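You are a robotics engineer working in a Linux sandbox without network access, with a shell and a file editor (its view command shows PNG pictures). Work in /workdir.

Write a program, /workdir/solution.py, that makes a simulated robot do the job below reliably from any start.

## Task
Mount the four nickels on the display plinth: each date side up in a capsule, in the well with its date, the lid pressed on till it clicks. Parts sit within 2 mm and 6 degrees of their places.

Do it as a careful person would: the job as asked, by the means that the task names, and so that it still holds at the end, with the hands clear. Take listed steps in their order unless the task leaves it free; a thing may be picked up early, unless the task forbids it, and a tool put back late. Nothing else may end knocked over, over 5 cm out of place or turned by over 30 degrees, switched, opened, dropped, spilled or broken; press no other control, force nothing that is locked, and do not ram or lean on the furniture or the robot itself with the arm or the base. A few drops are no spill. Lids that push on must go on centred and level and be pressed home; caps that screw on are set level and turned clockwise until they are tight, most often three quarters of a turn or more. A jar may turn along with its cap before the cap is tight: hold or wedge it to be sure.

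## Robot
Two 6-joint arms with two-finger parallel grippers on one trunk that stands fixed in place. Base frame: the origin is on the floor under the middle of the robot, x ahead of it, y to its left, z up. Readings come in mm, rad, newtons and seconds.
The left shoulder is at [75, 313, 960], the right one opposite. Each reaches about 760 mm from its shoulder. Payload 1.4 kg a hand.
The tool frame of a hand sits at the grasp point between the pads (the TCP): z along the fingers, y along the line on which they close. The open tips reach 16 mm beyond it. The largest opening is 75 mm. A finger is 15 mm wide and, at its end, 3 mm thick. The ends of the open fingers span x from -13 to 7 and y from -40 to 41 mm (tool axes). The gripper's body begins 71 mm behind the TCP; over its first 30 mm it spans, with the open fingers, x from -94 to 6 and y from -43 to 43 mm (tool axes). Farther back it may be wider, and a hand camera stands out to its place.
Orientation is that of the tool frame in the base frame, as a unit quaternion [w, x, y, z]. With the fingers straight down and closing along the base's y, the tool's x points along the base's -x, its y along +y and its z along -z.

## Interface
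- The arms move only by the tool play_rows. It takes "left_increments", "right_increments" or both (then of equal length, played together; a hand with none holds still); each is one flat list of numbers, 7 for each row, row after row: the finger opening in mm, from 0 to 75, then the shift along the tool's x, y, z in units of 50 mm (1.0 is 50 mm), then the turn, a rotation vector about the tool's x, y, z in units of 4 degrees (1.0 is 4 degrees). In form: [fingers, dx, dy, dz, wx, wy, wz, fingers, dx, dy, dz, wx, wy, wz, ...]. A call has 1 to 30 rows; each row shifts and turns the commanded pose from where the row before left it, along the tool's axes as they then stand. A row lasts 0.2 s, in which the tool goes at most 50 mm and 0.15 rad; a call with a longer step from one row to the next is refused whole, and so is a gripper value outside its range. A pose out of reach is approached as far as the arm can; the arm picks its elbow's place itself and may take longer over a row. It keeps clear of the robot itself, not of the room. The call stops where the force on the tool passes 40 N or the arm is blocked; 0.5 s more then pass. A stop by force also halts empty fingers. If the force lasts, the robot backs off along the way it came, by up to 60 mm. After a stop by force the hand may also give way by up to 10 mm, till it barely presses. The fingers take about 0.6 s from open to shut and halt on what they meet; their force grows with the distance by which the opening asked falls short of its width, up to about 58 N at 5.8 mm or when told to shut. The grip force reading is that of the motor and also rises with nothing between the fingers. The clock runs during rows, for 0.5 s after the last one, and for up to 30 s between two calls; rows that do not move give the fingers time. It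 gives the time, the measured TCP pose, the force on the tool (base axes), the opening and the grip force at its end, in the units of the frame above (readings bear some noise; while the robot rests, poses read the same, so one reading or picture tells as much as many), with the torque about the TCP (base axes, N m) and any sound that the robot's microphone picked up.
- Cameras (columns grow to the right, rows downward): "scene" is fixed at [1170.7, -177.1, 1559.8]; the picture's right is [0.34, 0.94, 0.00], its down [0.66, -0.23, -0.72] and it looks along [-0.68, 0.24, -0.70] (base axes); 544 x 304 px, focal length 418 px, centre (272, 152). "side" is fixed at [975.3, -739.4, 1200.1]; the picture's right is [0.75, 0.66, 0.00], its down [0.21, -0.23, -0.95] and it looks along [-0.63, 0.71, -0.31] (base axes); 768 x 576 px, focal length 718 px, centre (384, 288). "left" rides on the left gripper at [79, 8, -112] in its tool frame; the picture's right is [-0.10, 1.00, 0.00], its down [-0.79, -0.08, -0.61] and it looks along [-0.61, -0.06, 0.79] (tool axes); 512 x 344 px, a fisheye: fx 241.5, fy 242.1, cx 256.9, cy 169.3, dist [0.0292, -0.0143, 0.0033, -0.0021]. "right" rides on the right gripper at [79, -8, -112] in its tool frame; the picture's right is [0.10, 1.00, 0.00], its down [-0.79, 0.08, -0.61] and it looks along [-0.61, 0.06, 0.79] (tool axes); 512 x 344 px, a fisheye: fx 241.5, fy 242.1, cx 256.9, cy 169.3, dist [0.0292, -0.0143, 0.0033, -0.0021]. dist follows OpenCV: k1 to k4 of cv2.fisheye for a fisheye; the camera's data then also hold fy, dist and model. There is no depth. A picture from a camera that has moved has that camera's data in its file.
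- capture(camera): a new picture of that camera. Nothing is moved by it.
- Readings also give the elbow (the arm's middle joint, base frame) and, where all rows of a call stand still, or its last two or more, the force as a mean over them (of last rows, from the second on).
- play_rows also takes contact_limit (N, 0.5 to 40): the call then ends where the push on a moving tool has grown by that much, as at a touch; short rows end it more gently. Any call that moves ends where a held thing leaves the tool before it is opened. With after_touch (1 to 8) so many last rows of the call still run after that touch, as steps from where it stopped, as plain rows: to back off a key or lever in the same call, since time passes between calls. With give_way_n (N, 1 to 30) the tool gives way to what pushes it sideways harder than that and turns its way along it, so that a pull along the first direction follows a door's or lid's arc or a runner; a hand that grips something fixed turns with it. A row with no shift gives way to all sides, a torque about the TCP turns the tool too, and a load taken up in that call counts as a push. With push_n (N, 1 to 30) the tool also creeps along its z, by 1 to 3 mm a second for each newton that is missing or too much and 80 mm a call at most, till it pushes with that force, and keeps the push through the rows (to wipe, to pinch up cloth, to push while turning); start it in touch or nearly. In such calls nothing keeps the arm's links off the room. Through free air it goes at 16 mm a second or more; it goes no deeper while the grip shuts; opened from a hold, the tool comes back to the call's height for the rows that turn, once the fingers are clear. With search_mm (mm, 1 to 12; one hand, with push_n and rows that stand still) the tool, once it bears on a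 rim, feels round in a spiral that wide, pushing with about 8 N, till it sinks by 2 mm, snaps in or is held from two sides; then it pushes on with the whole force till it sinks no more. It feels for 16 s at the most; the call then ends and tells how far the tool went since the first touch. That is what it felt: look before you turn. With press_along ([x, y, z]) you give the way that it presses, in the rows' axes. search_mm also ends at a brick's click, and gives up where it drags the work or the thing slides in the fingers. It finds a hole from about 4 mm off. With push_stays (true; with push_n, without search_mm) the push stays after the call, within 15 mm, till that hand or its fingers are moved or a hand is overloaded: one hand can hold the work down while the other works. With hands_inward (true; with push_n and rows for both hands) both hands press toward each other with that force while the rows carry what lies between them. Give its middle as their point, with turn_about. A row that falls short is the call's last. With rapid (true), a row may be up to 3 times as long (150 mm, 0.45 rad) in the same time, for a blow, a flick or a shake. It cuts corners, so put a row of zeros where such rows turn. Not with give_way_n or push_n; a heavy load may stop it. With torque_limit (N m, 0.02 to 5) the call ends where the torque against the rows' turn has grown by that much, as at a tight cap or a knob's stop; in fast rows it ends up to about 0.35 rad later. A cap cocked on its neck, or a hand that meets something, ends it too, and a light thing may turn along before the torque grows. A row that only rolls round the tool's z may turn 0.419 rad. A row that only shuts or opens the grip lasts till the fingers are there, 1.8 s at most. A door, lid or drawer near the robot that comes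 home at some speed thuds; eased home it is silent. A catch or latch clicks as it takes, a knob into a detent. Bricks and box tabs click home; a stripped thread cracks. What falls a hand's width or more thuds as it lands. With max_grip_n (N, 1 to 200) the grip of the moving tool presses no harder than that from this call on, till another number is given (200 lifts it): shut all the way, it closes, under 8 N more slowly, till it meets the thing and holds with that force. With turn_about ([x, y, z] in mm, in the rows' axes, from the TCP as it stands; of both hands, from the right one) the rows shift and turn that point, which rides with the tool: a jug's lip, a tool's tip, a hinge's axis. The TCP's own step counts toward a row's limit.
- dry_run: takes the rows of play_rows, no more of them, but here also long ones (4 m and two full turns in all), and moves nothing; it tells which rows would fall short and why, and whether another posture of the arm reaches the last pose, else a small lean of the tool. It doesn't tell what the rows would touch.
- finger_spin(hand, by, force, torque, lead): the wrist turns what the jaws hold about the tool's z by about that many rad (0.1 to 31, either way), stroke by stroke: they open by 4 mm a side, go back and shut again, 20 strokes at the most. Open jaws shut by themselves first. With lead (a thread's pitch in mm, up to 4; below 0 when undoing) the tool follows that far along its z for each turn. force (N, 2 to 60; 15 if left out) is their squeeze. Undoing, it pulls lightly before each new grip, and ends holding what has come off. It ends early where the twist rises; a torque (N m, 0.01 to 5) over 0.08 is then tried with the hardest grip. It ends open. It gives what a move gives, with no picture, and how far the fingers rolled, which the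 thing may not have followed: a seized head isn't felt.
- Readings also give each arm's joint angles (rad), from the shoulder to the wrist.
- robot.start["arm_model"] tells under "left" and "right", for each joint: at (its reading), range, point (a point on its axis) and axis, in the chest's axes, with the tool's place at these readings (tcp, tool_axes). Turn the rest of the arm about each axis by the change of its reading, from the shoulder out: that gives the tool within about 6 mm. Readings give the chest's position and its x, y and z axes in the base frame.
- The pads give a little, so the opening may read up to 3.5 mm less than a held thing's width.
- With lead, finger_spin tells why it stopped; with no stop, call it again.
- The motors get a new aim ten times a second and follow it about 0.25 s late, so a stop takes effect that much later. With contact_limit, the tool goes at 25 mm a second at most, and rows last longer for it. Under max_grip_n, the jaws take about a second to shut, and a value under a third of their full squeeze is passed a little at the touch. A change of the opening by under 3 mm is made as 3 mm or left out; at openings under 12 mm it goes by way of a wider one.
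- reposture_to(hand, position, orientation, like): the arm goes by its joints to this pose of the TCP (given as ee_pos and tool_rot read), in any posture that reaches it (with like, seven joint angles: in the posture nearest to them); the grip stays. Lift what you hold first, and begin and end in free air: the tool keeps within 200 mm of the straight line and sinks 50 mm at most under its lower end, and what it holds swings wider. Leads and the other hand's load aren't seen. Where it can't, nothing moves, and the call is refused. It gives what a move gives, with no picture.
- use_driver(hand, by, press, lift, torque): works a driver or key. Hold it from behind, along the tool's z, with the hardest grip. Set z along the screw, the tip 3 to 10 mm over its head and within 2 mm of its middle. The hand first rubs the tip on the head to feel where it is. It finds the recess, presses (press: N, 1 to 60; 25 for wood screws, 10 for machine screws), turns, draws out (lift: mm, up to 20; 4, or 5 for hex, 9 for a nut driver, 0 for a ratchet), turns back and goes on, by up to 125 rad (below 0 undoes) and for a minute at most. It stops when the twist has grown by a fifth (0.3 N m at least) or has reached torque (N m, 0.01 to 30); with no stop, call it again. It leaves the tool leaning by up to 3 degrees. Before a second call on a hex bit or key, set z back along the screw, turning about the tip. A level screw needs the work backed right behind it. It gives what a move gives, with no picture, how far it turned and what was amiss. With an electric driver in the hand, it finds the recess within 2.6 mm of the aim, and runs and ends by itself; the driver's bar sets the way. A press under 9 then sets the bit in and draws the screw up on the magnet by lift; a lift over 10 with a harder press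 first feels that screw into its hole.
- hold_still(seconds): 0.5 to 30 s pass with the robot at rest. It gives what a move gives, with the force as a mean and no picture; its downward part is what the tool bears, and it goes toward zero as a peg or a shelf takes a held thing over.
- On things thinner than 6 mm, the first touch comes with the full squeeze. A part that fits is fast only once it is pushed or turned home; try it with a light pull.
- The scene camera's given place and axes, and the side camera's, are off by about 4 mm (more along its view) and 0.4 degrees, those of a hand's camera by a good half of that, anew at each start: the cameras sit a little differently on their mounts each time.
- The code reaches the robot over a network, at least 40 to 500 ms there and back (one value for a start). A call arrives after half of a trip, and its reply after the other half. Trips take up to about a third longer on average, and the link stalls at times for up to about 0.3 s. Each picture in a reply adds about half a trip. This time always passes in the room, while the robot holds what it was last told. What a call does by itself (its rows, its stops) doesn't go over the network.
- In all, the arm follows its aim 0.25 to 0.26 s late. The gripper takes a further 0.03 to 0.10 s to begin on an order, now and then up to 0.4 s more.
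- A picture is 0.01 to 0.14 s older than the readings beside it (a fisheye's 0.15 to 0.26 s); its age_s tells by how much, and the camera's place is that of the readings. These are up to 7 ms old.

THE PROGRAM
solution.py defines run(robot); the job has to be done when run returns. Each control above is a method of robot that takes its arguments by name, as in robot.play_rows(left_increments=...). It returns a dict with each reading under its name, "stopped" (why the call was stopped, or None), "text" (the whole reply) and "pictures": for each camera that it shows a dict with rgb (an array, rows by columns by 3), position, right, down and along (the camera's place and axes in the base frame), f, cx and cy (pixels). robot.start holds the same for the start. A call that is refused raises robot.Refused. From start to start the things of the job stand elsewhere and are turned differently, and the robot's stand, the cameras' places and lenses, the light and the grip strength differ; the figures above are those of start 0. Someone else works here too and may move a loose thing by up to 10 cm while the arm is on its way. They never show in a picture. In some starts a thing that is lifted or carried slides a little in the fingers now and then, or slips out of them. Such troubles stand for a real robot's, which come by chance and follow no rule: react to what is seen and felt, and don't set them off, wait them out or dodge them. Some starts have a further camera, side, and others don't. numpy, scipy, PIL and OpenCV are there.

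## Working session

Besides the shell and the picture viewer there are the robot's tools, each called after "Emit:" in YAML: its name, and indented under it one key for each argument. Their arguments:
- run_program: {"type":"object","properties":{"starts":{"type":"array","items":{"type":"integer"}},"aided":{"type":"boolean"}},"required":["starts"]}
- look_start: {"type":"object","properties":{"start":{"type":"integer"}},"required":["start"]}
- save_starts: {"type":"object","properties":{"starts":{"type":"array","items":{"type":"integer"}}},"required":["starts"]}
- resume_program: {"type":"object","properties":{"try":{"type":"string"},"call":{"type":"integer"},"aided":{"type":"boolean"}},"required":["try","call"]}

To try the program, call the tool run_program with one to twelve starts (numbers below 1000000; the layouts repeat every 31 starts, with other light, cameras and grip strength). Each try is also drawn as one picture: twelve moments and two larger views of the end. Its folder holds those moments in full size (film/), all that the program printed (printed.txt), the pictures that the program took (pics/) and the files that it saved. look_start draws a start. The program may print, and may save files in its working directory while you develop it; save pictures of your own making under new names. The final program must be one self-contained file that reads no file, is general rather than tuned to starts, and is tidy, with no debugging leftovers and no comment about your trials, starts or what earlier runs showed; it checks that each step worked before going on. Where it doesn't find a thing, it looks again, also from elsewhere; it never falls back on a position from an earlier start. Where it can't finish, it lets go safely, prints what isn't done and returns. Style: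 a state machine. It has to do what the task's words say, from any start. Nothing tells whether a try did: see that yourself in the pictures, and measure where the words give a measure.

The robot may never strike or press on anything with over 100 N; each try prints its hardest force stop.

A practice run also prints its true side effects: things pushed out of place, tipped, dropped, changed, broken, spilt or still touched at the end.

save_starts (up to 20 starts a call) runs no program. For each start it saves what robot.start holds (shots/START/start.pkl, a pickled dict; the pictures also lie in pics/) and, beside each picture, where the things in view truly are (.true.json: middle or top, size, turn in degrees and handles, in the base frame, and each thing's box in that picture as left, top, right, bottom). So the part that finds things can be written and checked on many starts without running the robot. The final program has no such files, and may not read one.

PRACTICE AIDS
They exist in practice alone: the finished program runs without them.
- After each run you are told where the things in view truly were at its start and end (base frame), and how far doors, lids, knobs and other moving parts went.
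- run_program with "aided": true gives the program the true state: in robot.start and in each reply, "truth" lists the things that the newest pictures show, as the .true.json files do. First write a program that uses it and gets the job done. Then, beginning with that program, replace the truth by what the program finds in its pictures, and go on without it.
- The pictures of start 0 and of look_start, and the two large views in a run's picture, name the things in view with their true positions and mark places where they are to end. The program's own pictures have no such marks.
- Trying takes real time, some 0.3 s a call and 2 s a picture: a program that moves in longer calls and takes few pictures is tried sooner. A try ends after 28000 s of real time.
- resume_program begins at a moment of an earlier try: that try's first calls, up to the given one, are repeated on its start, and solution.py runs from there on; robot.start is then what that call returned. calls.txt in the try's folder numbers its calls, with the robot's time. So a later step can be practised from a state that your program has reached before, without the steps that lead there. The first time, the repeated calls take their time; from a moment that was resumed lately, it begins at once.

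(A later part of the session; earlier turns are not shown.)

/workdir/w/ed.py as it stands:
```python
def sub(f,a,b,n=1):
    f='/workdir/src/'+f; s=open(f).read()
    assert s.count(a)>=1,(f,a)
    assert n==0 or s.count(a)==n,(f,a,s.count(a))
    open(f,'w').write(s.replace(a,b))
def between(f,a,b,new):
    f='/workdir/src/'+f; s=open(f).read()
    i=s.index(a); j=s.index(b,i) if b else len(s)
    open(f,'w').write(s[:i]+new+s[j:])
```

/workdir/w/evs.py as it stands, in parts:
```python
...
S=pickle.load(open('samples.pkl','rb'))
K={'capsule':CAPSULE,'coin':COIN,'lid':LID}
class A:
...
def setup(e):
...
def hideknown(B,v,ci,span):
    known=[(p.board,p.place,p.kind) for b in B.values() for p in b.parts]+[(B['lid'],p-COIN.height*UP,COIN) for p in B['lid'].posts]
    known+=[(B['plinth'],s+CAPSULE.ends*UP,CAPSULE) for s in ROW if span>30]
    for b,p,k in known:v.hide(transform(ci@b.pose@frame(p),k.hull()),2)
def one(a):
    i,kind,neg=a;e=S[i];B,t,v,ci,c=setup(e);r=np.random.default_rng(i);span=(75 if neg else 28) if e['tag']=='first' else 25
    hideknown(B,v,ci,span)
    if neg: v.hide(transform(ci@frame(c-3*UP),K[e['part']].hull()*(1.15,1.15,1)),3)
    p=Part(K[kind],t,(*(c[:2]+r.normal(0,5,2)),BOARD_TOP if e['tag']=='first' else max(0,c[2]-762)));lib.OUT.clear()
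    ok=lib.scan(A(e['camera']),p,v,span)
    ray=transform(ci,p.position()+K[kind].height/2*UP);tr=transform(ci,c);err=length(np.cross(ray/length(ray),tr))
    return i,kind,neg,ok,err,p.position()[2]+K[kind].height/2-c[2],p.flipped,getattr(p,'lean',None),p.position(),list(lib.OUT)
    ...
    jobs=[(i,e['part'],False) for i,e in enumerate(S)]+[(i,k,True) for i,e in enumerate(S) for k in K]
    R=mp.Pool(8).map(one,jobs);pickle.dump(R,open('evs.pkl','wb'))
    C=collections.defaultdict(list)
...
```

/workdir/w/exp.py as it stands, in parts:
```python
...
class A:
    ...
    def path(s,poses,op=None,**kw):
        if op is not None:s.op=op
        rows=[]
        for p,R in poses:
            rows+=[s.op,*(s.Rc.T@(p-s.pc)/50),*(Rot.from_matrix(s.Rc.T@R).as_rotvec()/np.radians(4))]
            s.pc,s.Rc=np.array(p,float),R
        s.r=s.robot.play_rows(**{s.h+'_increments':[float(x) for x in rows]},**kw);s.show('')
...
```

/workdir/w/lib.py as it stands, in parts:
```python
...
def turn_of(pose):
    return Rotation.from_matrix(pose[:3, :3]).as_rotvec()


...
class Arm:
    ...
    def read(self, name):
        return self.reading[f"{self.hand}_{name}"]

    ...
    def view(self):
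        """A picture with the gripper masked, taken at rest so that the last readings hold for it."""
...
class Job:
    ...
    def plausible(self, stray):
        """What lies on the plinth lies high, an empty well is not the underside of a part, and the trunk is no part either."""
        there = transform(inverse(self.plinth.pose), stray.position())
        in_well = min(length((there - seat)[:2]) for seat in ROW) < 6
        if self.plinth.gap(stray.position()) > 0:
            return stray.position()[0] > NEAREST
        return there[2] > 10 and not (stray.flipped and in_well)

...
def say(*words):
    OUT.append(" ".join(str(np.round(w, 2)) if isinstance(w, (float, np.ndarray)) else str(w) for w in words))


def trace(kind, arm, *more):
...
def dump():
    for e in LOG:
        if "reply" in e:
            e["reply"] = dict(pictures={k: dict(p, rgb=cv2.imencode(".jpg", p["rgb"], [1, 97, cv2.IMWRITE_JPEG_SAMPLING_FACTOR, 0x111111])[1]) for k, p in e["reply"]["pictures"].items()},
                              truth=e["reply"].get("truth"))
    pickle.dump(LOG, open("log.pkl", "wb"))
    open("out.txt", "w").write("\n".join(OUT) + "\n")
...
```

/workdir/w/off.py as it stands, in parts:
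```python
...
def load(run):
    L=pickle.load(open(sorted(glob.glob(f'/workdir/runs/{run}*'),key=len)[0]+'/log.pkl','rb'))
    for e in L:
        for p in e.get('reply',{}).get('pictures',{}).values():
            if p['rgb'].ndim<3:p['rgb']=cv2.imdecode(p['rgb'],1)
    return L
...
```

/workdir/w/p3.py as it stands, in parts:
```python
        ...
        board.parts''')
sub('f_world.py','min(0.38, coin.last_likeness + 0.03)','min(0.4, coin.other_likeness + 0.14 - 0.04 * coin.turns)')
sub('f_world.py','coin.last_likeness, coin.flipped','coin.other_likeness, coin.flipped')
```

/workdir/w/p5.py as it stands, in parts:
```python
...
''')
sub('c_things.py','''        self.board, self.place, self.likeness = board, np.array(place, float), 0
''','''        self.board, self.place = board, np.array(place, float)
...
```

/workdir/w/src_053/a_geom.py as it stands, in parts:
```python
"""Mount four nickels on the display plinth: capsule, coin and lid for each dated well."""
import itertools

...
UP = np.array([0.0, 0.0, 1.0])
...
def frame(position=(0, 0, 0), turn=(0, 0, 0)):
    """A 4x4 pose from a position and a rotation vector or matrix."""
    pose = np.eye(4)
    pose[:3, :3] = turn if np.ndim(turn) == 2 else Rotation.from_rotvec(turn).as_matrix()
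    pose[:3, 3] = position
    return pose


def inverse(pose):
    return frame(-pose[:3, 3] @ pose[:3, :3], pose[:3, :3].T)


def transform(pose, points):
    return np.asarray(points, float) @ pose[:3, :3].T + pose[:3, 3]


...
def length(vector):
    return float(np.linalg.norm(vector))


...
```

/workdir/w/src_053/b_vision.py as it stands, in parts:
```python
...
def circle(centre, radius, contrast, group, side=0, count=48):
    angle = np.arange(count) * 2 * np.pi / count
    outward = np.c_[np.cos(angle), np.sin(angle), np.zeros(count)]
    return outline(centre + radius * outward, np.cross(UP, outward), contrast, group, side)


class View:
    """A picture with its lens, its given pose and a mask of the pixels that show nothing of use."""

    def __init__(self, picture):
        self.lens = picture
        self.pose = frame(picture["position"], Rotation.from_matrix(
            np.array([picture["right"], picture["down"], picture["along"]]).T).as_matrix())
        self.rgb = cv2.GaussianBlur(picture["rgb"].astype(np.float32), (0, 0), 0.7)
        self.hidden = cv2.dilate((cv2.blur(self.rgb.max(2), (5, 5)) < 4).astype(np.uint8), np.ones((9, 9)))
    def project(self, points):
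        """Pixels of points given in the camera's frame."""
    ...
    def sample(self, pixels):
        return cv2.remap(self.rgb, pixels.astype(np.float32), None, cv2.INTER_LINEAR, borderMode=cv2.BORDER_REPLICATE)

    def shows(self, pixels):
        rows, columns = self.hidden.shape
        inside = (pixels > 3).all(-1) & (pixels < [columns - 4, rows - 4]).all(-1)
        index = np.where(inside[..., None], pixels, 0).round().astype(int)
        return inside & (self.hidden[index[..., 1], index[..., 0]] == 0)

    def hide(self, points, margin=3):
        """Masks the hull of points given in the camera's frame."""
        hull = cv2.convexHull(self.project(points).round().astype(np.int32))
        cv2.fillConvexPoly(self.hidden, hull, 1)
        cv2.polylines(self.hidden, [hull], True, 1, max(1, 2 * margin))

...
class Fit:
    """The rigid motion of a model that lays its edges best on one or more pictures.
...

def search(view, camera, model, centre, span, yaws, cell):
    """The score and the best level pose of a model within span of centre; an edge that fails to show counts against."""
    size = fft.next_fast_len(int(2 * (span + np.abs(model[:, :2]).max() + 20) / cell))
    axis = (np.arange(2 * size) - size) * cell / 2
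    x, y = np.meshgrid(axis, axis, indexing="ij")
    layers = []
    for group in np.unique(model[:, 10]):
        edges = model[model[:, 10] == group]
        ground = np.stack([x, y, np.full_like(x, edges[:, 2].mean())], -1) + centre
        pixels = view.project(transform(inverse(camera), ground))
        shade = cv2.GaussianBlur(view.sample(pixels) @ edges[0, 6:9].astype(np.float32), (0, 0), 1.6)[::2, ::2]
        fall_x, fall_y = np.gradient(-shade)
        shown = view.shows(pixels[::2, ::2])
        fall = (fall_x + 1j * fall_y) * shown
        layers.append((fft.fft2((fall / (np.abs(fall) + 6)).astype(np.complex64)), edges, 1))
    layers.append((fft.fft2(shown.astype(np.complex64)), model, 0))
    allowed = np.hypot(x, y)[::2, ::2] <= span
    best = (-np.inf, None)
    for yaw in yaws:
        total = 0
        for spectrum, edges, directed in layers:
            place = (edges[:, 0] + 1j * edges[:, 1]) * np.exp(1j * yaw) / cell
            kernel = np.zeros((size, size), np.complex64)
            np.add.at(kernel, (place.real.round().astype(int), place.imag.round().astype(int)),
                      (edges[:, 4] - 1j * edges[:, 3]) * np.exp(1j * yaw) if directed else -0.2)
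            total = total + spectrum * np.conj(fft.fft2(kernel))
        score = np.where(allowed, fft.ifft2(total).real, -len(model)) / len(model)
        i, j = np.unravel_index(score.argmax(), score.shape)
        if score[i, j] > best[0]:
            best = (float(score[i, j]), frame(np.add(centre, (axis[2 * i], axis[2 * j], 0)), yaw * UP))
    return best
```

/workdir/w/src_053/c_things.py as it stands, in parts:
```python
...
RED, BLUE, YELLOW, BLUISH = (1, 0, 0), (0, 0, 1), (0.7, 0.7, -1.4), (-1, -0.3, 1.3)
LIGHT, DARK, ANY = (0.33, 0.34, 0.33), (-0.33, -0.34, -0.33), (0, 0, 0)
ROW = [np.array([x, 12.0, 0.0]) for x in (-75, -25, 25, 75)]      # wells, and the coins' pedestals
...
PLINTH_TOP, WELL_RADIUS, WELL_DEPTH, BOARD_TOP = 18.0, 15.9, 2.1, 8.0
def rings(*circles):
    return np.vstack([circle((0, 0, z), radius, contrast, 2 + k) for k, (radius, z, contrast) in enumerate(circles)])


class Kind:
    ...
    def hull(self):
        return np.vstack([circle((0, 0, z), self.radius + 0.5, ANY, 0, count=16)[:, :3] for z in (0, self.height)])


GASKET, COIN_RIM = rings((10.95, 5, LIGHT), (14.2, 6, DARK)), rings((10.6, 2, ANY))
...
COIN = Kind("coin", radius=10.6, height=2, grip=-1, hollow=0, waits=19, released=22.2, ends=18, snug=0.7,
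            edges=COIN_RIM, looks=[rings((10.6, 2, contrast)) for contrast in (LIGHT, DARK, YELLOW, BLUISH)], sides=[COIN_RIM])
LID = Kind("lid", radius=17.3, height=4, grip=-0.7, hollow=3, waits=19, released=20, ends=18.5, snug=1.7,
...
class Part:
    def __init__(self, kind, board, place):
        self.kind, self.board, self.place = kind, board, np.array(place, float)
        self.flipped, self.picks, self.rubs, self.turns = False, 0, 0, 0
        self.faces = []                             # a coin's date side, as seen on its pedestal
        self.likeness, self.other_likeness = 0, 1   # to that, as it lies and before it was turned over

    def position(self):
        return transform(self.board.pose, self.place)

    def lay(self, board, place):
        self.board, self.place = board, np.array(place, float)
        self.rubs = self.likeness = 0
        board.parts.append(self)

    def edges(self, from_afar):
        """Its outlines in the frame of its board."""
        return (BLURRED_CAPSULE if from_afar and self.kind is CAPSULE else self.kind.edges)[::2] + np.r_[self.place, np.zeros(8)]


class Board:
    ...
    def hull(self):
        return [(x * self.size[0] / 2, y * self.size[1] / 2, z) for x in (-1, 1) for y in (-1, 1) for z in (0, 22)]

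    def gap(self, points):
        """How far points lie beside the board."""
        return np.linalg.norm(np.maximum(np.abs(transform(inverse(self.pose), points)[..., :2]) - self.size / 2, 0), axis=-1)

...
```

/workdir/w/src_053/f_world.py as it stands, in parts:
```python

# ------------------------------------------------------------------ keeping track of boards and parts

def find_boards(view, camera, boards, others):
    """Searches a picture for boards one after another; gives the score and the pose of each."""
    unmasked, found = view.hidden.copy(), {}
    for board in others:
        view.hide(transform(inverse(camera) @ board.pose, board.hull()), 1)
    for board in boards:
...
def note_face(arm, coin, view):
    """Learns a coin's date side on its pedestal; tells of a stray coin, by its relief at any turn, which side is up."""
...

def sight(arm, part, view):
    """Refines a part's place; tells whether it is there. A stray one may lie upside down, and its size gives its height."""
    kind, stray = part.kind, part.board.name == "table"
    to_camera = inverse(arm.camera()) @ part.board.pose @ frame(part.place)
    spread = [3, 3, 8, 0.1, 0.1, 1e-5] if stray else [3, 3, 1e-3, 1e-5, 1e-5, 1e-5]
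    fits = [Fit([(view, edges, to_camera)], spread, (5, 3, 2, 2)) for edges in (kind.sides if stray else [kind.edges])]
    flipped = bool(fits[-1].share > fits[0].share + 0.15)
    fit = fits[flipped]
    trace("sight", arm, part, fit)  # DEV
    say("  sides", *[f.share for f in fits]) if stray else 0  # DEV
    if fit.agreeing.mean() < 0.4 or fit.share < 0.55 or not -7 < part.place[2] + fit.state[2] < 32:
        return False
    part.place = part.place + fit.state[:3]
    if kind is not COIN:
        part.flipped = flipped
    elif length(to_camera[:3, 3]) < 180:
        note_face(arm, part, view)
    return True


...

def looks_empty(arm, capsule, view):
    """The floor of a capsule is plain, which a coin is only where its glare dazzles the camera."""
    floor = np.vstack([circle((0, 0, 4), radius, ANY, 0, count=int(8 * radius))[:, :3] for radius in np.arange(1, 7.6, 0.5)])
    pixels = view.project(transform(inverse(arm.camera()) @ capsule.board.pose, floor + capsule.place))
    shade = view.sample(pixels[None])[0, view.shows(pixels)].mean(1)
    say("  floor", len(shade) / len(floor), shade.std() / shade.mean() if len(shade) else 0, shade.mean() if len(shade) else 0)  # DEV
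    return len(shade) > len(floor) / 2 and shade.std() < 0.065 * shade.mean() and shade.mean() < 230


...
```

View /workdir/w/m.png

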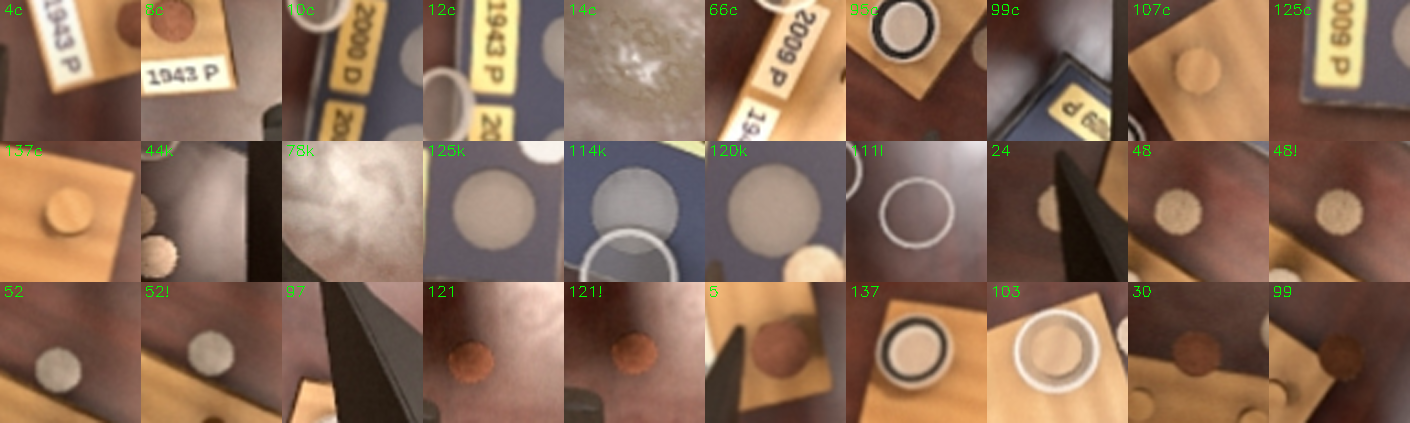

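```bash
cd /workdir/w; cat > p8.py <<'E'
from ed import *
between('f_world.py','def sight(arm, part, view):','def looks_empty','''def mottling(view, to_camera):
    """How uneven a coin's face is, against the step in colour at its rim. Print, a corner or a gleam is far more so."""
    points = np.array([circle(COIN.height * UP, radius, ANY, 0)[:, :3] for radius in (2, 4, 6, 8, 12.8)])
    pixels = view.project(transform(to_camera, points))
    colour, shown = np.log(view.sample(pixels) + 10), view.shows(pixels)
    face, slope = colour[:-1][shown[:-1]], np.c_[points[:-1][shown[:-1]]]
    if len(face) < 60 or not shown[-1].any():
        return np.inf
    uneven = face - slope @ np.linalg.lstsq(slope, face)[0]
    return np.sqrt((uneven ** 2).mean()) / (np.median(np.sqrt(((colour[-1] - colour[-2]) ** 2).mean(1))[shown[-1]]) + 1e-6)


def measure(arm, part, view):
    """How well a part shows about where it is taken to be (0: not at all), and a copy of it that lies as it shows.

    A stray one may lean or lie upside down, and its size gives its height.
    """
    kind, stray, leans = part.kind, part.board.name == "table", part.lean.any()
    top, give = kind.height * UP, 0.4 if leans else 0.1
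    spread = [3, 3, 8, give, give, 1e-5] if stray else [3, 3, 1e-3, 1e-5, 1e-5, 1e-5]
    to_camera = inverse(arm.camera()) @ part.board.pose
    poses = [frame(part.place + top, lean) @ frame(-top) for lean in (part.lean, -part.lean)[:1 + leans]]
    fits = [(Fit([(view, edges, to_camera @ pose)], spread, (5, 3, 2, 2), top), pose, side)
            for side, edges in enumerate(kind.sides if stray else [kind.edges]) for pose in poses]
    fit, pose, side = max(fits, key=lambda found: found[0].share - 0.15 * found[2])
    trace("sight", arm, part, fit)  # DEV
    shown, pose = copy.copy(part), pose @ fit.motion
    shown.place, shown.lean = transform(pose, top) - top, np.cross(UP, pose[:3, 2]) * leans
    shown.lean *= np.arccos(min(pose[2, 2], 1)) / max(length(shown.lean), 1e-9)
    shown.flipped = part.flipped if kind is COIN else bool(side)
    say("  measure", fit.share, fit.agreeing.mean(), mottling(view, to_camera @ pose), np.degrees(length(shown.lean)), side, shown.place) if stray else 0  # DEV
    there = fit.agreeing.mean() > 0.4 and fit.share > 0.55 and -7 < shown.place[2] < 32
    if stray and kind is COIN:
        there = there and mottling(view, to_camera @ pose) < MOTTLED
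    return fit.share * there, shown


def sight(arm, part, view):
    """Refines how a part lies; tells whether it is there."""
    share, shown = measure(arm, part, view)
    if share:
        part.place, part.lean, part.flipped = shown.place, shown.lean, shown.flipped
        if part.kind is COIN and not part.lean.any() and length(part.position() - arm.camera()[:3, 3]) < 180:
            note_face(arm, part, view)
    return share > 0


def scan(arm, part, view, span, plausible=bool):
    """Searches for a part within span of its place, and takes it to be where it shows best; tells whether it does."""
    kind, camera, unmasked, found = part.kind, arm.camera(), view.hidden, []
    rounds = [(kind.looks, [1])]
    if part.board.name == "table":
        rounds += [(kind.sides[1:], [1]), (kind.looks + kind.sides[1:], [0.85, 0.7, 0.55, 0.42])]
    for looks, aspects in rounds:
        view.hidden = unmasked.copy()
        for _ in range(3 if looks else 0):
            score, pose, aspect = max(((*search(view, camera, squashed(look, aspect), part.position(), span, AXES[:1 if aspect == 1 else None], 1.5), aspect)
                                       for look in looks for aspect in aspects), key=lambda option: option[0])
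            guess = copy.copy(part)
            guess.place, guess.lean = transform(inverse(part.board.pose), pose[:3, 3]), np.arccos(aspect) * pose[:3, 0]
            say("  scan", score, aspect, guess.place)  # DEV
            share, shown = measure(arm, guess, view) if score > 0.15 else (0, None)
            if share and plausible(shown) and (aspect == 1 or share > LEANING_SHARE):
                found.append((share + score - 0.1 * (aspect < 1), shown))
                break
            view.hide(transform(inverse(camera) @ pose, kind.hull()), 0)
    view.hidden = unmasked
    if found:
        shown = max(found, key=lambda option: option[0])[1]
        part.place, part.lean, part.flipped = shown.place, shown.lean, shown.flipped
        sight(arm, part, view)
    return bool(found)


''')
sub('f_world.py','''keeping track of boards and parts
''','''keeping track of boards and parts

MOTTLED = 9
LEANING_SHARE = 0.55
AXES = np.radians(np.arange(0, 180, 15))    # of the ellipse as which a leaning part shows

''')
sub('b_vision.py','''class View:''','''def squashed(model, aspect):
    """A model narrowed along y."""
    model = model * np.r_[1, aspect, 1, 1, aspect, np.ones(6)]
    model[:, 3:6] /= np.linalg.norm(model[:, 3:6], axis=1)[:, None]
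    return model


class View:''')
sub('a_geom.py','import itertools','import copy\nimport itertools')
sub('c_things.py','''        self.flipped, self.picks''','''        self.lean = np.zeros(3)                     # a rotation vector
        self.flipped, self.picks''')
sub('c_things.py','''        self.board, self.place = board, np.array(place, float)
        self.rubs''','''        self.board, self.place, self.lean = board, np.array(place, float), np.zeros(3)
        self.rubs''')
E
python p8.py; sh build.sh
python - <<'E'
import re
s=open('/workdir/w/evs.py').read()
s=s.replace("ok=lib.scan(A(e['camera']),p,v,span)","""def plausible(s):
        pos=s.position();there=transform(inverse(B['plinth'].pose),pos)
        if s.kind is COIN and any(length((transform(B[n].pose,q)-pos)[:2])<5 for n in('lid','capsule') for q in B[n].posts):return False
        if B['plinth'].gap(pos)>0:return True
        return there[2]>8 and not(s.flipped and min(length((there-q)[:2]) for q in ROW)<6)
    ok=lib.scan(A(e['camera']),p,v,span,plausible)""").replace("err<8","err<13").replace("mp.Pool(8)","mp.Pool(2)")
open('/workdir/w/evs.py','w').write(s)
E
time python evs.py
cat > feat.py <<'E'
from evs import *
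R=pickle.load(open('evs.pkl','rb'))
for kind in K:
  for neg in (False,True):
    for lean in (False,True):
      rows=[(i,out) for i,k,n,ok,err,dz,fl,ln,pos,out in R if k==kind and ok and (n or err>13)==neg and ln.any()==lean]
      print(kind,'FALSE' if neg else 'true','lean' if lean else 'flat',len(rows),end=': ')
      F=[(i,*map(float,[o for o in out if 'measure' in o][-1].split()[1:5])) for i,out in rows]
      F.sort(key=lambda f:f[1]*(-1 if neg else 1))
      print(*[f"{f[0]}:{f[1]:.2f}"+(f"/{f[3]:.2f}" if kind=='coin' else '') for f in F[:12]], '| mott', *([round(x,2) for x in sorted([f[3] for f in F],reverse=not neg)[:10]] if kind=='coin' else []))
E
python feat.py
```

```text
false capsule first 30/72 2 6 10 16 18 42 44 50 56 58 66 72 76 78
false capsule low 2/71 31 57
false coin first 64/72 0 2 4 6 8 10 12 14 16 18 20 22 24 26
false coin low 35/71 3 5 11 13 15 19 21 25 31 37 47 49 53 57
false lid first 1/72 111
false lid low 0/71
miss capsule first flat 1/13 137:0
miss capsule first lean 0/11
miss capsule low flat 1/13 138:0
miss capsule low lean 0/11
miss coin first flat 2/18 24!:0 97:180
miss coin first lean 4/6 30!:29 99!:30 123!:33 125!:145
miss coin low flat 1/17 5!:0
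miss coin low lean 5/6 31!:29 77!:34 100!:30 124!:33 126!:145
miss lid first flat 1/13 103:0
miss lid first lean 0/11
miss lid low flat 1/13 104:0
miss lid low lean 0/11
capsule true flat 23: 8:1.00 9:1.00 14:1.00 15:1.00 18:1.00 19:1.00 60:1.00 61:1.00 68:1.00 69:1.00 84:1.00 89:1.00 | mott
capsule true lean 23: 43:0.65 118:0.69 41:0.73 117:0.73 42:0.75 106:0.78 64:0.79 36:0.81 40:0.92 21:0.93 65:0.93 20:0.96 | mott
capsule FALSE flat 1: 125:1.00 | mott
capsule FALSE lean 31: 129:1.00 133:0.91 2:0.70 85:0.69 16:0.63 44:0.63 87:0.62 137:0.62 58:0.60 72:0.60 135:0.59 10:0.58 | mott
coin true flat 33: 76:0.77/0.27 72:0.88/0.17 54:0.93/0.06 0:0.98/0.03 73:0.98/0.22 121:0.98/0.37 122:0.98/0.33 1:1.00/0.08 2:1.00/0.03 3:1.00/0.05 4:1.00/0.08 6:1.00/0.04 | mott 0.37 0.33 0.27 0.22 0.17 0.08 0.08 0.07 0.06 0.06
coin true lean 2: 74:0.88/0.04 75:0.98/0.06 | mott 0.06 0.04
coin FALSE flat 3: 8:0.68/0.29 79:0.52/0.38 4:0.50/0.30 | mott 0.29 0.3 0.38
coin FALSE lean 107: 24:1.00/0.83 99:1.00/0.77 100:1.00/0.34 6:1.00/0.61 13:1.00/1.93 15:1.00/1.43 20:1.00/0.61 21:1.00/0.93 22:1.00/0.51 25:1.00/0.83 26:1.00/1.02 49:1.00/0.37 | mott 0.08 0.08 0.09 0.09 0.12 0.12 0.13 0.14 0.15 0.15
lid true flat 33: 67:0.85 66:0.86 33:0.92 71:0.93 132:0.93 70:0.96 32:0.97 13:0.98 130:0.99 12:1.00 22:1.00 23:1.00 | mott
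lid true lean 13: 16:0.58 17:0.58 45:0.68 116:0.73 10:0.77 11:0.77 44:0.78 85:0.79 86:0.79 115:0.81 88:0.92 87:0.95 | mott
lid FALSE flat 1: 111:0.99 | mott
lid FALSE lean 0: | mott
real	1m58.744s
user	3m32.007s
sys	0m20.881s
```

```bash
cd /workdir/w; cat > p9.py <<'E'
from ed import *
between('b_vision.py','''        shade = cv2.GaussianBlur(view.sample(pixels) @''','''    allowed =''','''        order, shown = 1 if edges[0, 6:9].any() else 2, view.shows(pixels[::2, ::2])
        layers.append((fft.fft2((slopes(view.sample(pixels), edges[0, 6:9]) * shown).astype(np.complex64)), edges, order))
    layers.append((fft.fft2(shown.astype(np.complex64)), model, 0))
''')
sub('b_vision.py','for spectrum, edges, directed in layers','for spectrum, edges, order in layers')
sub('b_vision.py','(edges[:, 4] - 1j * edges[:, 3]) * np.exp(1j * yaw) if directed else -0.2)','((edges[:, 4] - 1j * edges[:, 3]) * np.exp(1j * yaw)) ** order if order else -0.2)')
sub('b_vision.py','''def search(''','''def slopes(patch, contrast):
    """At every other pixel, the way in which a contrast falls, as a complex number; for any step, the square of that."""
    shade = patch @ contrast.astype(np.float32) if contrast.any() else np.log(patch + 10)
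    fall_x, fall_y = np.gradient(-cv2.GaussianBlur(shade, (0, 0), 1.6)[::2, ::2], axis=(0, 1))
    fall = fall_x + 1j * fall_y
    return fall / (np.abs(fall) + 6) if contrast.any() else (fall ** 2).sum(2) / ((np.abs(fall) ** 2).sum(2) + 0.05 ** 2)


def search(''')
sub('c_things.py','looks=[rings((10.6, 2, contrast)) for contrast in (LIGHT, DARK, YELLOW, BLUISH)]','looks=[COIN_RIM]')
E
python p9.py; sh build.sh
cat > cand.py <<'E'
from evs import *
def feats(view,to):
    out=[]
    c=circle(2*UP,10.6,ANY,0);P=view.project(transform(to,c[:,:3]));t=view.project(transform(to,c[:,:3]+0.1*c[:,3:6]))-P
    n=(t[:,1]-1j*t[:,0]);n/=abs(n);sh=view.shows(P)
    L=lambda d:np.log(view.sample((P+d)[None])[0]+10)
    g=(L((1,0))-L((-1,0)))+1j*(L((0,1))-L((0,-1)))
    g=(g*n.conj()[:,None])[sh]
    for c0 in(0.05,0.1):out.append(((g**2).sum(1).real/((abs(g)**2).sum(1)+c0**2)).mean())
    out.append(lib.mottling(view,to))
    return out
def cands(a):
    i,neg=a;e=S[i];B,t,v,ci,c=setup(e);r=np.random.default_rng(i);span=(75 if neg else 28) if e['tag']=='first' else 25
    hideknown(B,v,ci,span)
    for n in('lid','capsule'):
        for q in B[n].posts:v.hide(transform(ci@B[n].pose@frame(q-2*UP),COIN.hull()),2)
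    if neg: v.hide(transform(ci@frame(c-3*UP),K[e['part']].hull()*(1.15,1.15,1)),3)
    p=Part(COIN,t,(*(c[:2]+r.normal(0,5,2)),BOARD_TOP if e['tag']=='first' else max(0,c[2]-762)));out=[];um=v.hidden
    for aspects in([1],[.85,.7,.55]):
        v.hidden=um.copy()
        for k in range(3):
            score,pose,aspect=max(((*search(v,e['camera'],squashed(COIN_RIM,a),p.position(),span,AXES[:1 if a==1 else None],1.5),a) for a in aspects),key=lambda o:o[0])
            g=copy.copy(p);g.place=pose[:3,3]-760*UP;g.lean=np.arccos(aspect)*pose[:3,0]
            share,s=lib.measure(A(e['camera']),g,v);to=ci@frame(s.position()+2*UP,s.lean)@frame(-2*UP)
            ray=transform(ci,s.position());err=length(np.cross(ray/length(ray),transform(ci,c)))
            if share:out.append((i,neg,aspect,k,err<13 and not neg,score,share,*feats(v,to),np.degrees(length(s.lean)),s.place[2]))
            v.hide(transform(ci@pose,COIN.hull()),0)
    return out
if __name__=='__main__':
    lib.trace=lambda *a:None
    R=sum(mp.Pool(2).map(cands,[(i,False) for i,e in enumerate(S) if e['part']=='coin']+[(i,True) for i in range(len(S))]),[]);pickle.dump(R,open('cand.pkl','wb'))
    f=lambda r:f"{r[0]}{S[r[0]]['tag'][0]} t{S[r[0]]['truth']['tilt']} a{r[2]} k{r[3]} "+' '.join(f'{x:.2f}' for x in r[5:10])+f" {r[10]:.0f} z{r[11]:.0f}"
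    print('true flat, worst');[print(' ',f(r)) for r in sorted([r for r in R if r[4] and r[2]==1 and S[r[0]]['truth']['tilt'] in(0,180)],key=lambda r:r[7])[:6]]
    print('true lean');[print(' ',f(r)) for r in R if r[4] and S[r[0]]['truth']['tilt'] not in(0,180)]
    print('false');[print(' ',f(r)) for r in sorted([r for r in R if r[1]],key=lambda r:-r[7])[:16]]
E
time python cand.py
```

```text
true flat, worst
  5l t0 a1 k0 0.34 0.72 0.71 0.66 0.16 0 z21
  72f t180 a1 k0 0.39 0.77 0.71 0.61 0.17 0 z1
  122l t180 a1 k0 0.31 0.94 0.74 0.67 0.33 0 z-4
  73l t180 a1 k0 0.46 0.96 0.74 0.65 0.22 0 z-3
  54f t180 a1 k0 0.57 0.95 0.92 0.85 0.07 0 z2
  1l t0 a1 k0 0.68 0.98 0.93 0.91 0.09 0 z-4
true lean
  30f t29 a1 k0 0.40 0.77 0.75 0.67 0.17 0 z4
  30f t29 a0.85 k0 0.43 0.92 0.75 0.68 0.16 23 z7
  31l t29 a1 k0 0.48 0.83 0.80 0.75 0.15 0 z4
  31l t29 a0.85 k0 0.49 0.90 0.80 0.75 0.15 6 z4
  74f t143 a1 k0 0.42 0.83 0.67 0.65 0.04 0 z7
  74f t143 a0.85 k0 0.53 0.88 0.74 0.71 0.04 10 z8
  75l t143 a1 k0 0.39 0.92 0.80 0.78 0.06 0 z1
  75l t143 a0.85 k0 0.54 0.98 0.84 0.81 0.06 18 z6
  76f t34 a1 k0 0.30 0.75 0.51 0.48 0.28 0 z1
  76f t34 a0.85 k0 0.49 0.90 0.79 0.77 0.07 31 z6
  77l t34 a0.85 k0 0.52 0.96 0.80 0.79 0.06 45 z3
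  99f t30 a0.85 k0 0.45 0.83 0.67 0.62 0.21 33 z7
  100l t30 a1 k0 0.34 0.60 0.59 0.53 0.16 0 z3
  100l t30 a0.85 k0 0.42 0.67 0.60 0.55 0.16 26 z3
  123f t33 a1 k1 0.26 0.76 0.73 0.67 0.10 0 z2
  123f t33 a0.85 k1 0.40 0.91 0.72 0.67 0.10 26 z6
  124l t33 a1 k0 0.40 0.79 0.79 0.75 0.09 0 z-0
  124l t33 a0.85 k0 0.50 0.96 0.78 0.75 0.09 22 z4
  125f t145 a1 k0 0.48 0.88 0.81 0.77 0.06 0 z2
  125f t145 a0.85 k0 0.53 0.94 0.80 0.77 0.06 32 z7
  126l t145 a1 k0 0.29 0.83 0.59 0.57 0.08 0 z3
  126l t145 a0.85 k1 0.43 0.85 0.65 0.62 0.07 27 z5
false
  69l t0 a0.55 k2 0.16 1.00 1.00 0.99 0.72 88 z4
  102l t0 a0.55 k2 0.16 1.00 0.99 0.98 0.66 92 z-3
  104l t0 a0.55 k1 0.12 1.00 0.99 0.98 1.26 90 z16
  112l t180 a0.55 k1 0.15 1.00 0.99 0.96 0.22 90 z2
  22f t0 a0.55 k2 0.18 0.98 0.99 0.97 1.12 85 z11
  31l t29 a0.55 k1 0.20 0.97 0.98 0.96 2.26 84 z7
  93f t0 a0.55 k2 0.24 1.00 0.97 0.96 0.90 84 z10
  6f t0 a0.7 k0 0.19 0.98 0.97 0.93 0.45 60 z13
  25l t0 a0.55 k1 0.16 1.00 0.95 0.95 0.45 92 z2
  121f t180 a0.55 k0 0.33 1.00 0.93 0.88 0.58 61 z10
  3l t180 a0.55 k1 0.15 0.78 0.93 0.91 0.79 77 z2
  19l t0 a0.55 k0 0.24 0.62 0.90 0.89 1.37 101 z-2
  29l t180 a0.55 k1 0.24 1.00 0.89 0.87 1.25 100 z-3
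  97f t180 a0.55 k2 0.22 1.00 0.84 0.83 0.49 60 z11
  91f t180 a0.55 k1 0.42 0.91 0.83 0.81 0.11 87 z8
  61l t180 a0.55 k0 0.34 0.87 0.83 0.78 0.33 56 z1
real	0m16.908s
user	0m30.809s
sys	0m1.961s
```

```bash
cd /workdir/w; python - <<'E'
import pickle,numpy as np
R=pickle.load(open('cand.pkl','rb'))
f=lambda r:f"{r[0]} a{r[2]} k{r[3]} "+' '.join(f'{x:.2f}' for x in r[5:10])+f" {r[10]:.0f} z{r[11]:.0f}"
F=[r for r in R if r[1] and r[2]>0.6 and r[10]<50]
print(len(F))
for r in sorted(F,key=lambda r:-r[7])[:14]:print(f(r))
print()
for r in sorted(F,key=lambda r:-r[5])[:8]:print(f(r))
print()
for r in sorted(F,key=lambda r:r[9])[:10]:print(f(r))
E
```

```text
37
40 a0.85 k2 0.41 0.74 0.77 0.75 0.20 36 z5
18 a0.85 k2 0.40 0.70 0.76 0.71 0.36 33 z7
12 a0.85 k2 0.38 0.71 0.76 0.75 0.21 18 z8
30 a0.85 k2 0.41 0.62 0.75 0.73 0.27 30 z7
64 a0.85 k2 0.40 0.72 0.75 0.73 0.22 30 z7
10 a0.85 k2 0.41 0.69 0.75 0.73 0.20 29 z8
18 a0.85 k1 0.40 0.72 0.74 0.70 0.38 28 z9
62 a0.7 k0 0.44 0.67 0.71 0.61 0.38 46 z7
129 a0.7 k0 0.41 0.62 0.70 0.69 0.21 45 z8
93 a0.85 k0 0.29 0.65 0.67 0.53 0.20 37 z8
54 a0.7 k1 0.37 0.70 0.65 0.63 0.30 35 z9
22 a0.85 k1 0.24 0.68 0.62 0.47 0.23 44 z8
123 a0.85 k1 0.36 0.61 0.62 0.58 0.25 16 z9
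130 a0.7 k0 0.29 0.68 0.61 0.61 0.27 45 z20

44 a0.7 k0 0.46 0.60 0.54 0.54 0.28 42 z8
85 a0.85 k0 0.46 0.60 0.57 0.58 0.23 36 z9
10 a0.7 k0 0.45 0.65 0.57 0.57 0.24 37 z8
62 a0.7 k0 0.44 0.67 0.71 0.61 0.38 46 z7
119 a0.85 k0 0.44 0.56 0.56 0.55 0.39 28 z9
119 a0.7 k1 0.44 0.62 0.55 0.55 0.24 45 z8
36 a0.7 k1 0.43 0.62 0.53 0.54 0.22 49 z7
12 a0.7 k0 0.42 0.58 0.45 0.45 0.54 32 z8

135 a0.7 k2 0.26 0.65 0.48 0.39 0.19 43 z9
40 a0.85 k2 0.41 0.74 0.77 0.75 0.20 36 z5
10 a0.85 k2 0.41 0.69 0.75 0.73 0.20 29 z8
93 a0.85 k0 0.29 0.65 0.67 0.53 0.20 37 z8
129 a0.7 k0 0.41 0.62 0.70 0.69 0.21 45 z8
12 a0.85 k2 0.38 0.71 0.76 0.75 0.21 18 z8
36 a0.7 k1 0.43 0.62 0.53 0.54 0.22 49 z7
64 a0.85 k2 0.40 0.72 0.75 0.73 0.22 30 z7
85 a0.85 k0 0.46 0.60 0.57 0.58 0.23 36 z9
22 a0.85 k1 0.24 0.68 0.62 0.47 0.23 44 z8
```

```bash
cd /workdir/w; cat > p10.py <<'E'
from ed import *
sub('c_things.py','looks=[COIN_RIM]','looks=[rings((10.6, 2, contrast)) for contrast in (LIGHT, DARK, YELLOW, BLUISH)]')
sub('f_world.py','''MOTTLED = 9
LEANING_SHARE = 0.55
AXES = np.radians(np.arange(0, 180, 15))    # of the ellipse as which a leaning part shows
''','''ASPECTS = np.array([0.85, 0.7, 0.55, 0.42])     # of the ellipse as which a leaning part shows
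NARROWEST = 6.5                                 # half its width; any narrower, it cannot be told from a line
''')
between('f_world.py','def mottling(','def looks_empty','''def mottling(view, to_camera):
    """How uneven a coin's face is, against the step in colour at its rim. Print, a corner or a gleam is far more so."""
    points = np.array([circle(COIN.height * UP, radius, ANY, 0)[:, :3] for radius in (2, 4, 6, 8, 12.8)])
    pixels = view.project(transform(to_camera, points))
    colour, shown = np.log(view.sample(pixels) + 10), view.shows(pixels)
    face, plane = colour[:-1][shown[:-1]], points[:-1][shown[:-1]]
    if len(face) < 60 or not shown[-1].any():
        return 1.0
    step = np.median((colour[-1] - colour[-2])[shown[-1]] ** 2 @ LIGHT)
    return np.sqrt(np.mean((face - plane @ np.linalg.lstsq(plane, face)[0]) ** 2) / (step + 1e-9))


def measure(arm, part, view):
    """How well a part shows about where it is taken to be (0: not at all), and a copy of it that lies as it shows.

    A stray one may lean or lie upside down, and its size gives its height.
    """
    kind, stray, leans = part.kind, part.board.name == "table", part.lean.any()
    top, give = kind.height * UP, 0.4 if leans else 0.1
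    spread = [3, 3, 8, give, give, 1e-5] if stray else [3, 3, 1e-3, 1e-5, 1e-5, 1e-5]
    to_camera = inverse(arm.camera()) @ part.board.pose
    ways = [(0, part.lean), (0, -part.lean)] if leans else [(side, part.lean) for side in range(len(kind.sides) if stray else 1)]
    fits = []
    for side, lean in ways:
        pose = frame(part.place + top, lean) @ frame(-top)
        fit = Fit([(view, kind.sides[side] if stray else kind.edges, to_camera @ pose)], spread, (5, 3, 2, 2), top)
        fits.append((fit, side, pose @ fit.motion))
    fit, side, pose = max(fits, key=lambda found: found[0].share - 0.15 * found[1])
    trace("sight", arm, part, fit)  # DEV
    shown = copy.copy(part)
    shown.place, shown.lean = transform(pose, top) - top, turn_of(pose) * (1, 1, 0) * leans
    shown.flipped = part.flipped if kind is COIN else bool(side)
    share = fit.share - (mottling(view, to_camera @ pose) if stray and kind is COIN else 0)
    say("  measure", fit.share, fit.agreeing.mean(), share, np.degrees(length(shown.lean)), side, shown.place) if stray else 0  # DEV
    there = fit.agreeing.mean() > 0.4 and share > 0.55 and -7 < shown.place[2] < 32 and pose[2, 2] * kind.radius > NARROWEST
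    return share * there, shown


def sight(arm, part, view):
    """Refines how a part lies; tells whether it is there."""
    share, shown = measure(arm, part, view)
    if share:
        part.lie_as(shown)
        if part.kind is COIN and not part.lean.any() and length(part.position() - arm.camera()[:3, 3]) < 180:
            note_face(arm, part, view)
    return share > 0


def scan(arm, part, view, span, plausible=bool):
    """Searches for a part within span of its place, and takes it to lie as it shows best; tells whether it does."""
    kind, camera, unmasked, found = part.kind, arm.camera(), view.hidden, []
    rounds = [(kind.looks, [1], [0])]
    if part.board.name == "table":
        rounds += [(kind.sides[-1:], [1], [0]),
                   (kind.sides[:1], ASPECTS[ASPECTS * kind.radius > NARROWEST], np.radians(np.arange(0, 180, 15)))]
    for looks, aspects, yaws in rounds:
        view.hidden = unmasked.copy()
        for _ in range(3):
            score, pose, aspect = max(((*search(view, camera, squashed(look, aspect), part.position(), span, yaws, 1.5), aspect)
                                       for look in looks for aspect in aspects), key=lambda option: option[0])
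            guess = copy.copy(part)
            guess.place, guess.lean = transform(inverse(part.board.pose), pose[:3, 3]), np.arccos(aspect) * pose[:3, 0]
            say("  scan", score, aspect, guess.place)  # DEV
            share, shown = measure(arm, guess, view) if score > 0.15 else (0, None)
            if share and plausible(shown):
                found.append((share - 0.08 * (aspect < 1), shown))
                break
            view.hide(transform(inverse(camera) @ pose, kind.hull()), 0)
    view.hidden = unmasked
    if found:
        part.lie_as(max(found, key=lambda option: option[0])[1])
        sight(arm, part, view)
    return bool(found)


''')
sub('c_things.py','''    def edges(self, from_afar):
        """Its outlines''','''    def lie_as(self, other):
        self.place, self.lean, self.flipped = other.place, other.lean, other.flipped

    def edges(self, from_afar):
        """Its outlines''')
E
python p10.py; sh build.sh; time python evs.py; python feat.py | sed 's/| mott.*//'; python - <<'E'
import sys;sys.path.insert(0,'.')
from evs import *
R=pickle.load(open('evs.pkl','rb'))
print('low views: truth tilt/estimated lean/dz')
print(*[f"{k[:3]}{S[i]['truth']['tilt']}/{np.degrees(length(ln)):.0f}/{dz:.0f}{'F' if fl else ''}" for i,k,n,ok,err,dz,fl,ln,pos,out in R if not n and ok and S[i]['tag']=='low' and (ln.any() or 5<S[i]['truth']['tilt']<175)])
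E
```

```text
false capsule first 3/72 78 83 125
false capsule low 0/71
false coin first 4/72 16 20 91 97
false coin low 0/71
false lid first 1/72 111
false lid low 0/71
miss capsule first flat 1/13 137:0
miss capsule first lean 2/11 42:90 117:90
miss capsule low flat 1/13 138:0
miss capsule low lean 3/11 43:90 65:66 118:90
miss coin first flat 2/18 24:0 97:180
miss coin first lean 0/6
miss coin low flat 0/17
miss coin low lean 1/6 100:30
miss lid first flat 1/13 103:0
miss lid first lean 0/11
miss lid low flat 1/13 104:0
miss lid low lean 0/11
capsule true flat 24: 8:1.00 9:1.00 14:1.00 15:1.00 18:1.00 19:1.00 60:1.00 61:1.00 68:1.00 69:1.00 83:1.00 84:1.00 
capsule true lean 17: 106:0.88 64:0.90 21:0.93 40:0.93 20:0.95 41:0.96 57:0.97 37:0.98 105:0.98 80:0.99 36:1.00 46:1.00 
capsule FALSE flat 2: 125:1.00 78:0.46 
capsule FALSE lean 1: 83:0.73 
coin true flat 37: 74:0.83/0.79 31:0.85/0.71 126:0.85/0.78 72:0.88/0.70 75:0.88/0.81 54:0.93/0.87 125:0.94/0.88 0:0.98/0.95 73:0.98/0.76 121:0.98/0.61 122:0.98/0.65 1:1.00/0.92 
coin true lean 7: 99:0.77/0.58 5:0.85/0.69 76:0.90/0.82 123:0.92/0.83 30:0.94/0.77 77:0.94/0.87 124:0.94/0.85 
coin FALSE flat 0: 
coin FALSE lean 4: 91:0.88/0.76 97:0.68/0.64 20:0.65/0.52 16:0.55/0.49 
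lid true flat 34: 67:0.85 66:0.86 33:0.92 131:0.92 71:0.93 132:0.93 70:0.96 32:0.97 13:0.98 130:0.99 12:1.00 22:1.00 
lid true lean 12: 17:0.58 16:0.61 45:0.72 116:0.73 10:0.76 44:0.77 11:0.78 85:0.79 86:0.79 115:0.80 87:0.94 88:0.94 
lid FALSE flat 1: 111:0.99 
lid FALSE lean 0: 
low views: truth tilt/estimated lean/dz
coi0/15/3 lid44/48/1 lid57/62/4 cap54/56/-4 coi29/0/-1 lid15/0/-0 cap43/46/-3 cap56/57/-3 lid40/36/1 cap45/47/-4 cap30/34/-2 lid22/0/-1 coi143/0/-8 coi34/45/-3 cap43/44/-2 lid16/0/0 lid49/63/-1 lid17/16/2 cap45/47/-3 lid43/37/1 coi33/25/-3 coi145/0/-4 lid13/0/2 lid22/0/-0 cap33/33/-1
real	1m16.672s
user	2m16.026s
sys	0m14.165s
```

```bash
cd /workdir; ls; ls src w | head -100; wc -l src/*.py
```

```text
pics
runs
shots
solution.py
src
start0
w
src:
a_geom.py
b_vision.py
c_things.py
d_chain.py
e_arm.py
f_world.py
g_plan.py
h_job.py
y_dev.py
z_run.py

w:
__pycache__
a.png
ba.py
build.sh
cal.pkl
cal.py
cal2.py
cal3.py
cal4.py
cand.pkl
cand.py
common.py
drv.py
e.sh
e1.py
e2.py
e3.py
e4.py
e5.py
e6.py
e7.py
ed.py
ev.py
evs.pkl
evs.py
exp.py
f.sh
face.py
face2.py
faces.pkl
feas.py
feat.py
fin.py
final.py
fing.py
g_job_old.py
head.py
hook.py
hook0.py
hook_flip.py
hook_gather.py
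hook_old.py
hook_plain.py
hook_slide.py
kin.py
l0.png
l1.png
lay.py
lays.pkl
lays.py
lib.py
lint.py
m.png
m1.py
m2.py
m3.py
mask.py
mk.sh
mv.py
o.sh
off.py
p1.py
p10.py
p2.py
p3.py
p4.py
p5.py
p6.py
p7.py
p8.py
p9.py
plans.pkl
plot.py
pm.py
q1.py
reach.py
s1.py
samples.pkl
samples.py
setups.pkl
sfaces.pkl
sh.py
short.py
shs.py
snap.py
sol_053.py
src_028
    59 src/a_geom.py
   174 src/b_vision.py
   116 src/c_things.py
    52 src/d_chain.py
   292 src/e_arm.py
   239 src/f_world.py
   153 src/g_plan.py
   794 src/h_job.py
   134 src/y_dev.py
    13 src/z_run.py
  2026 total
```

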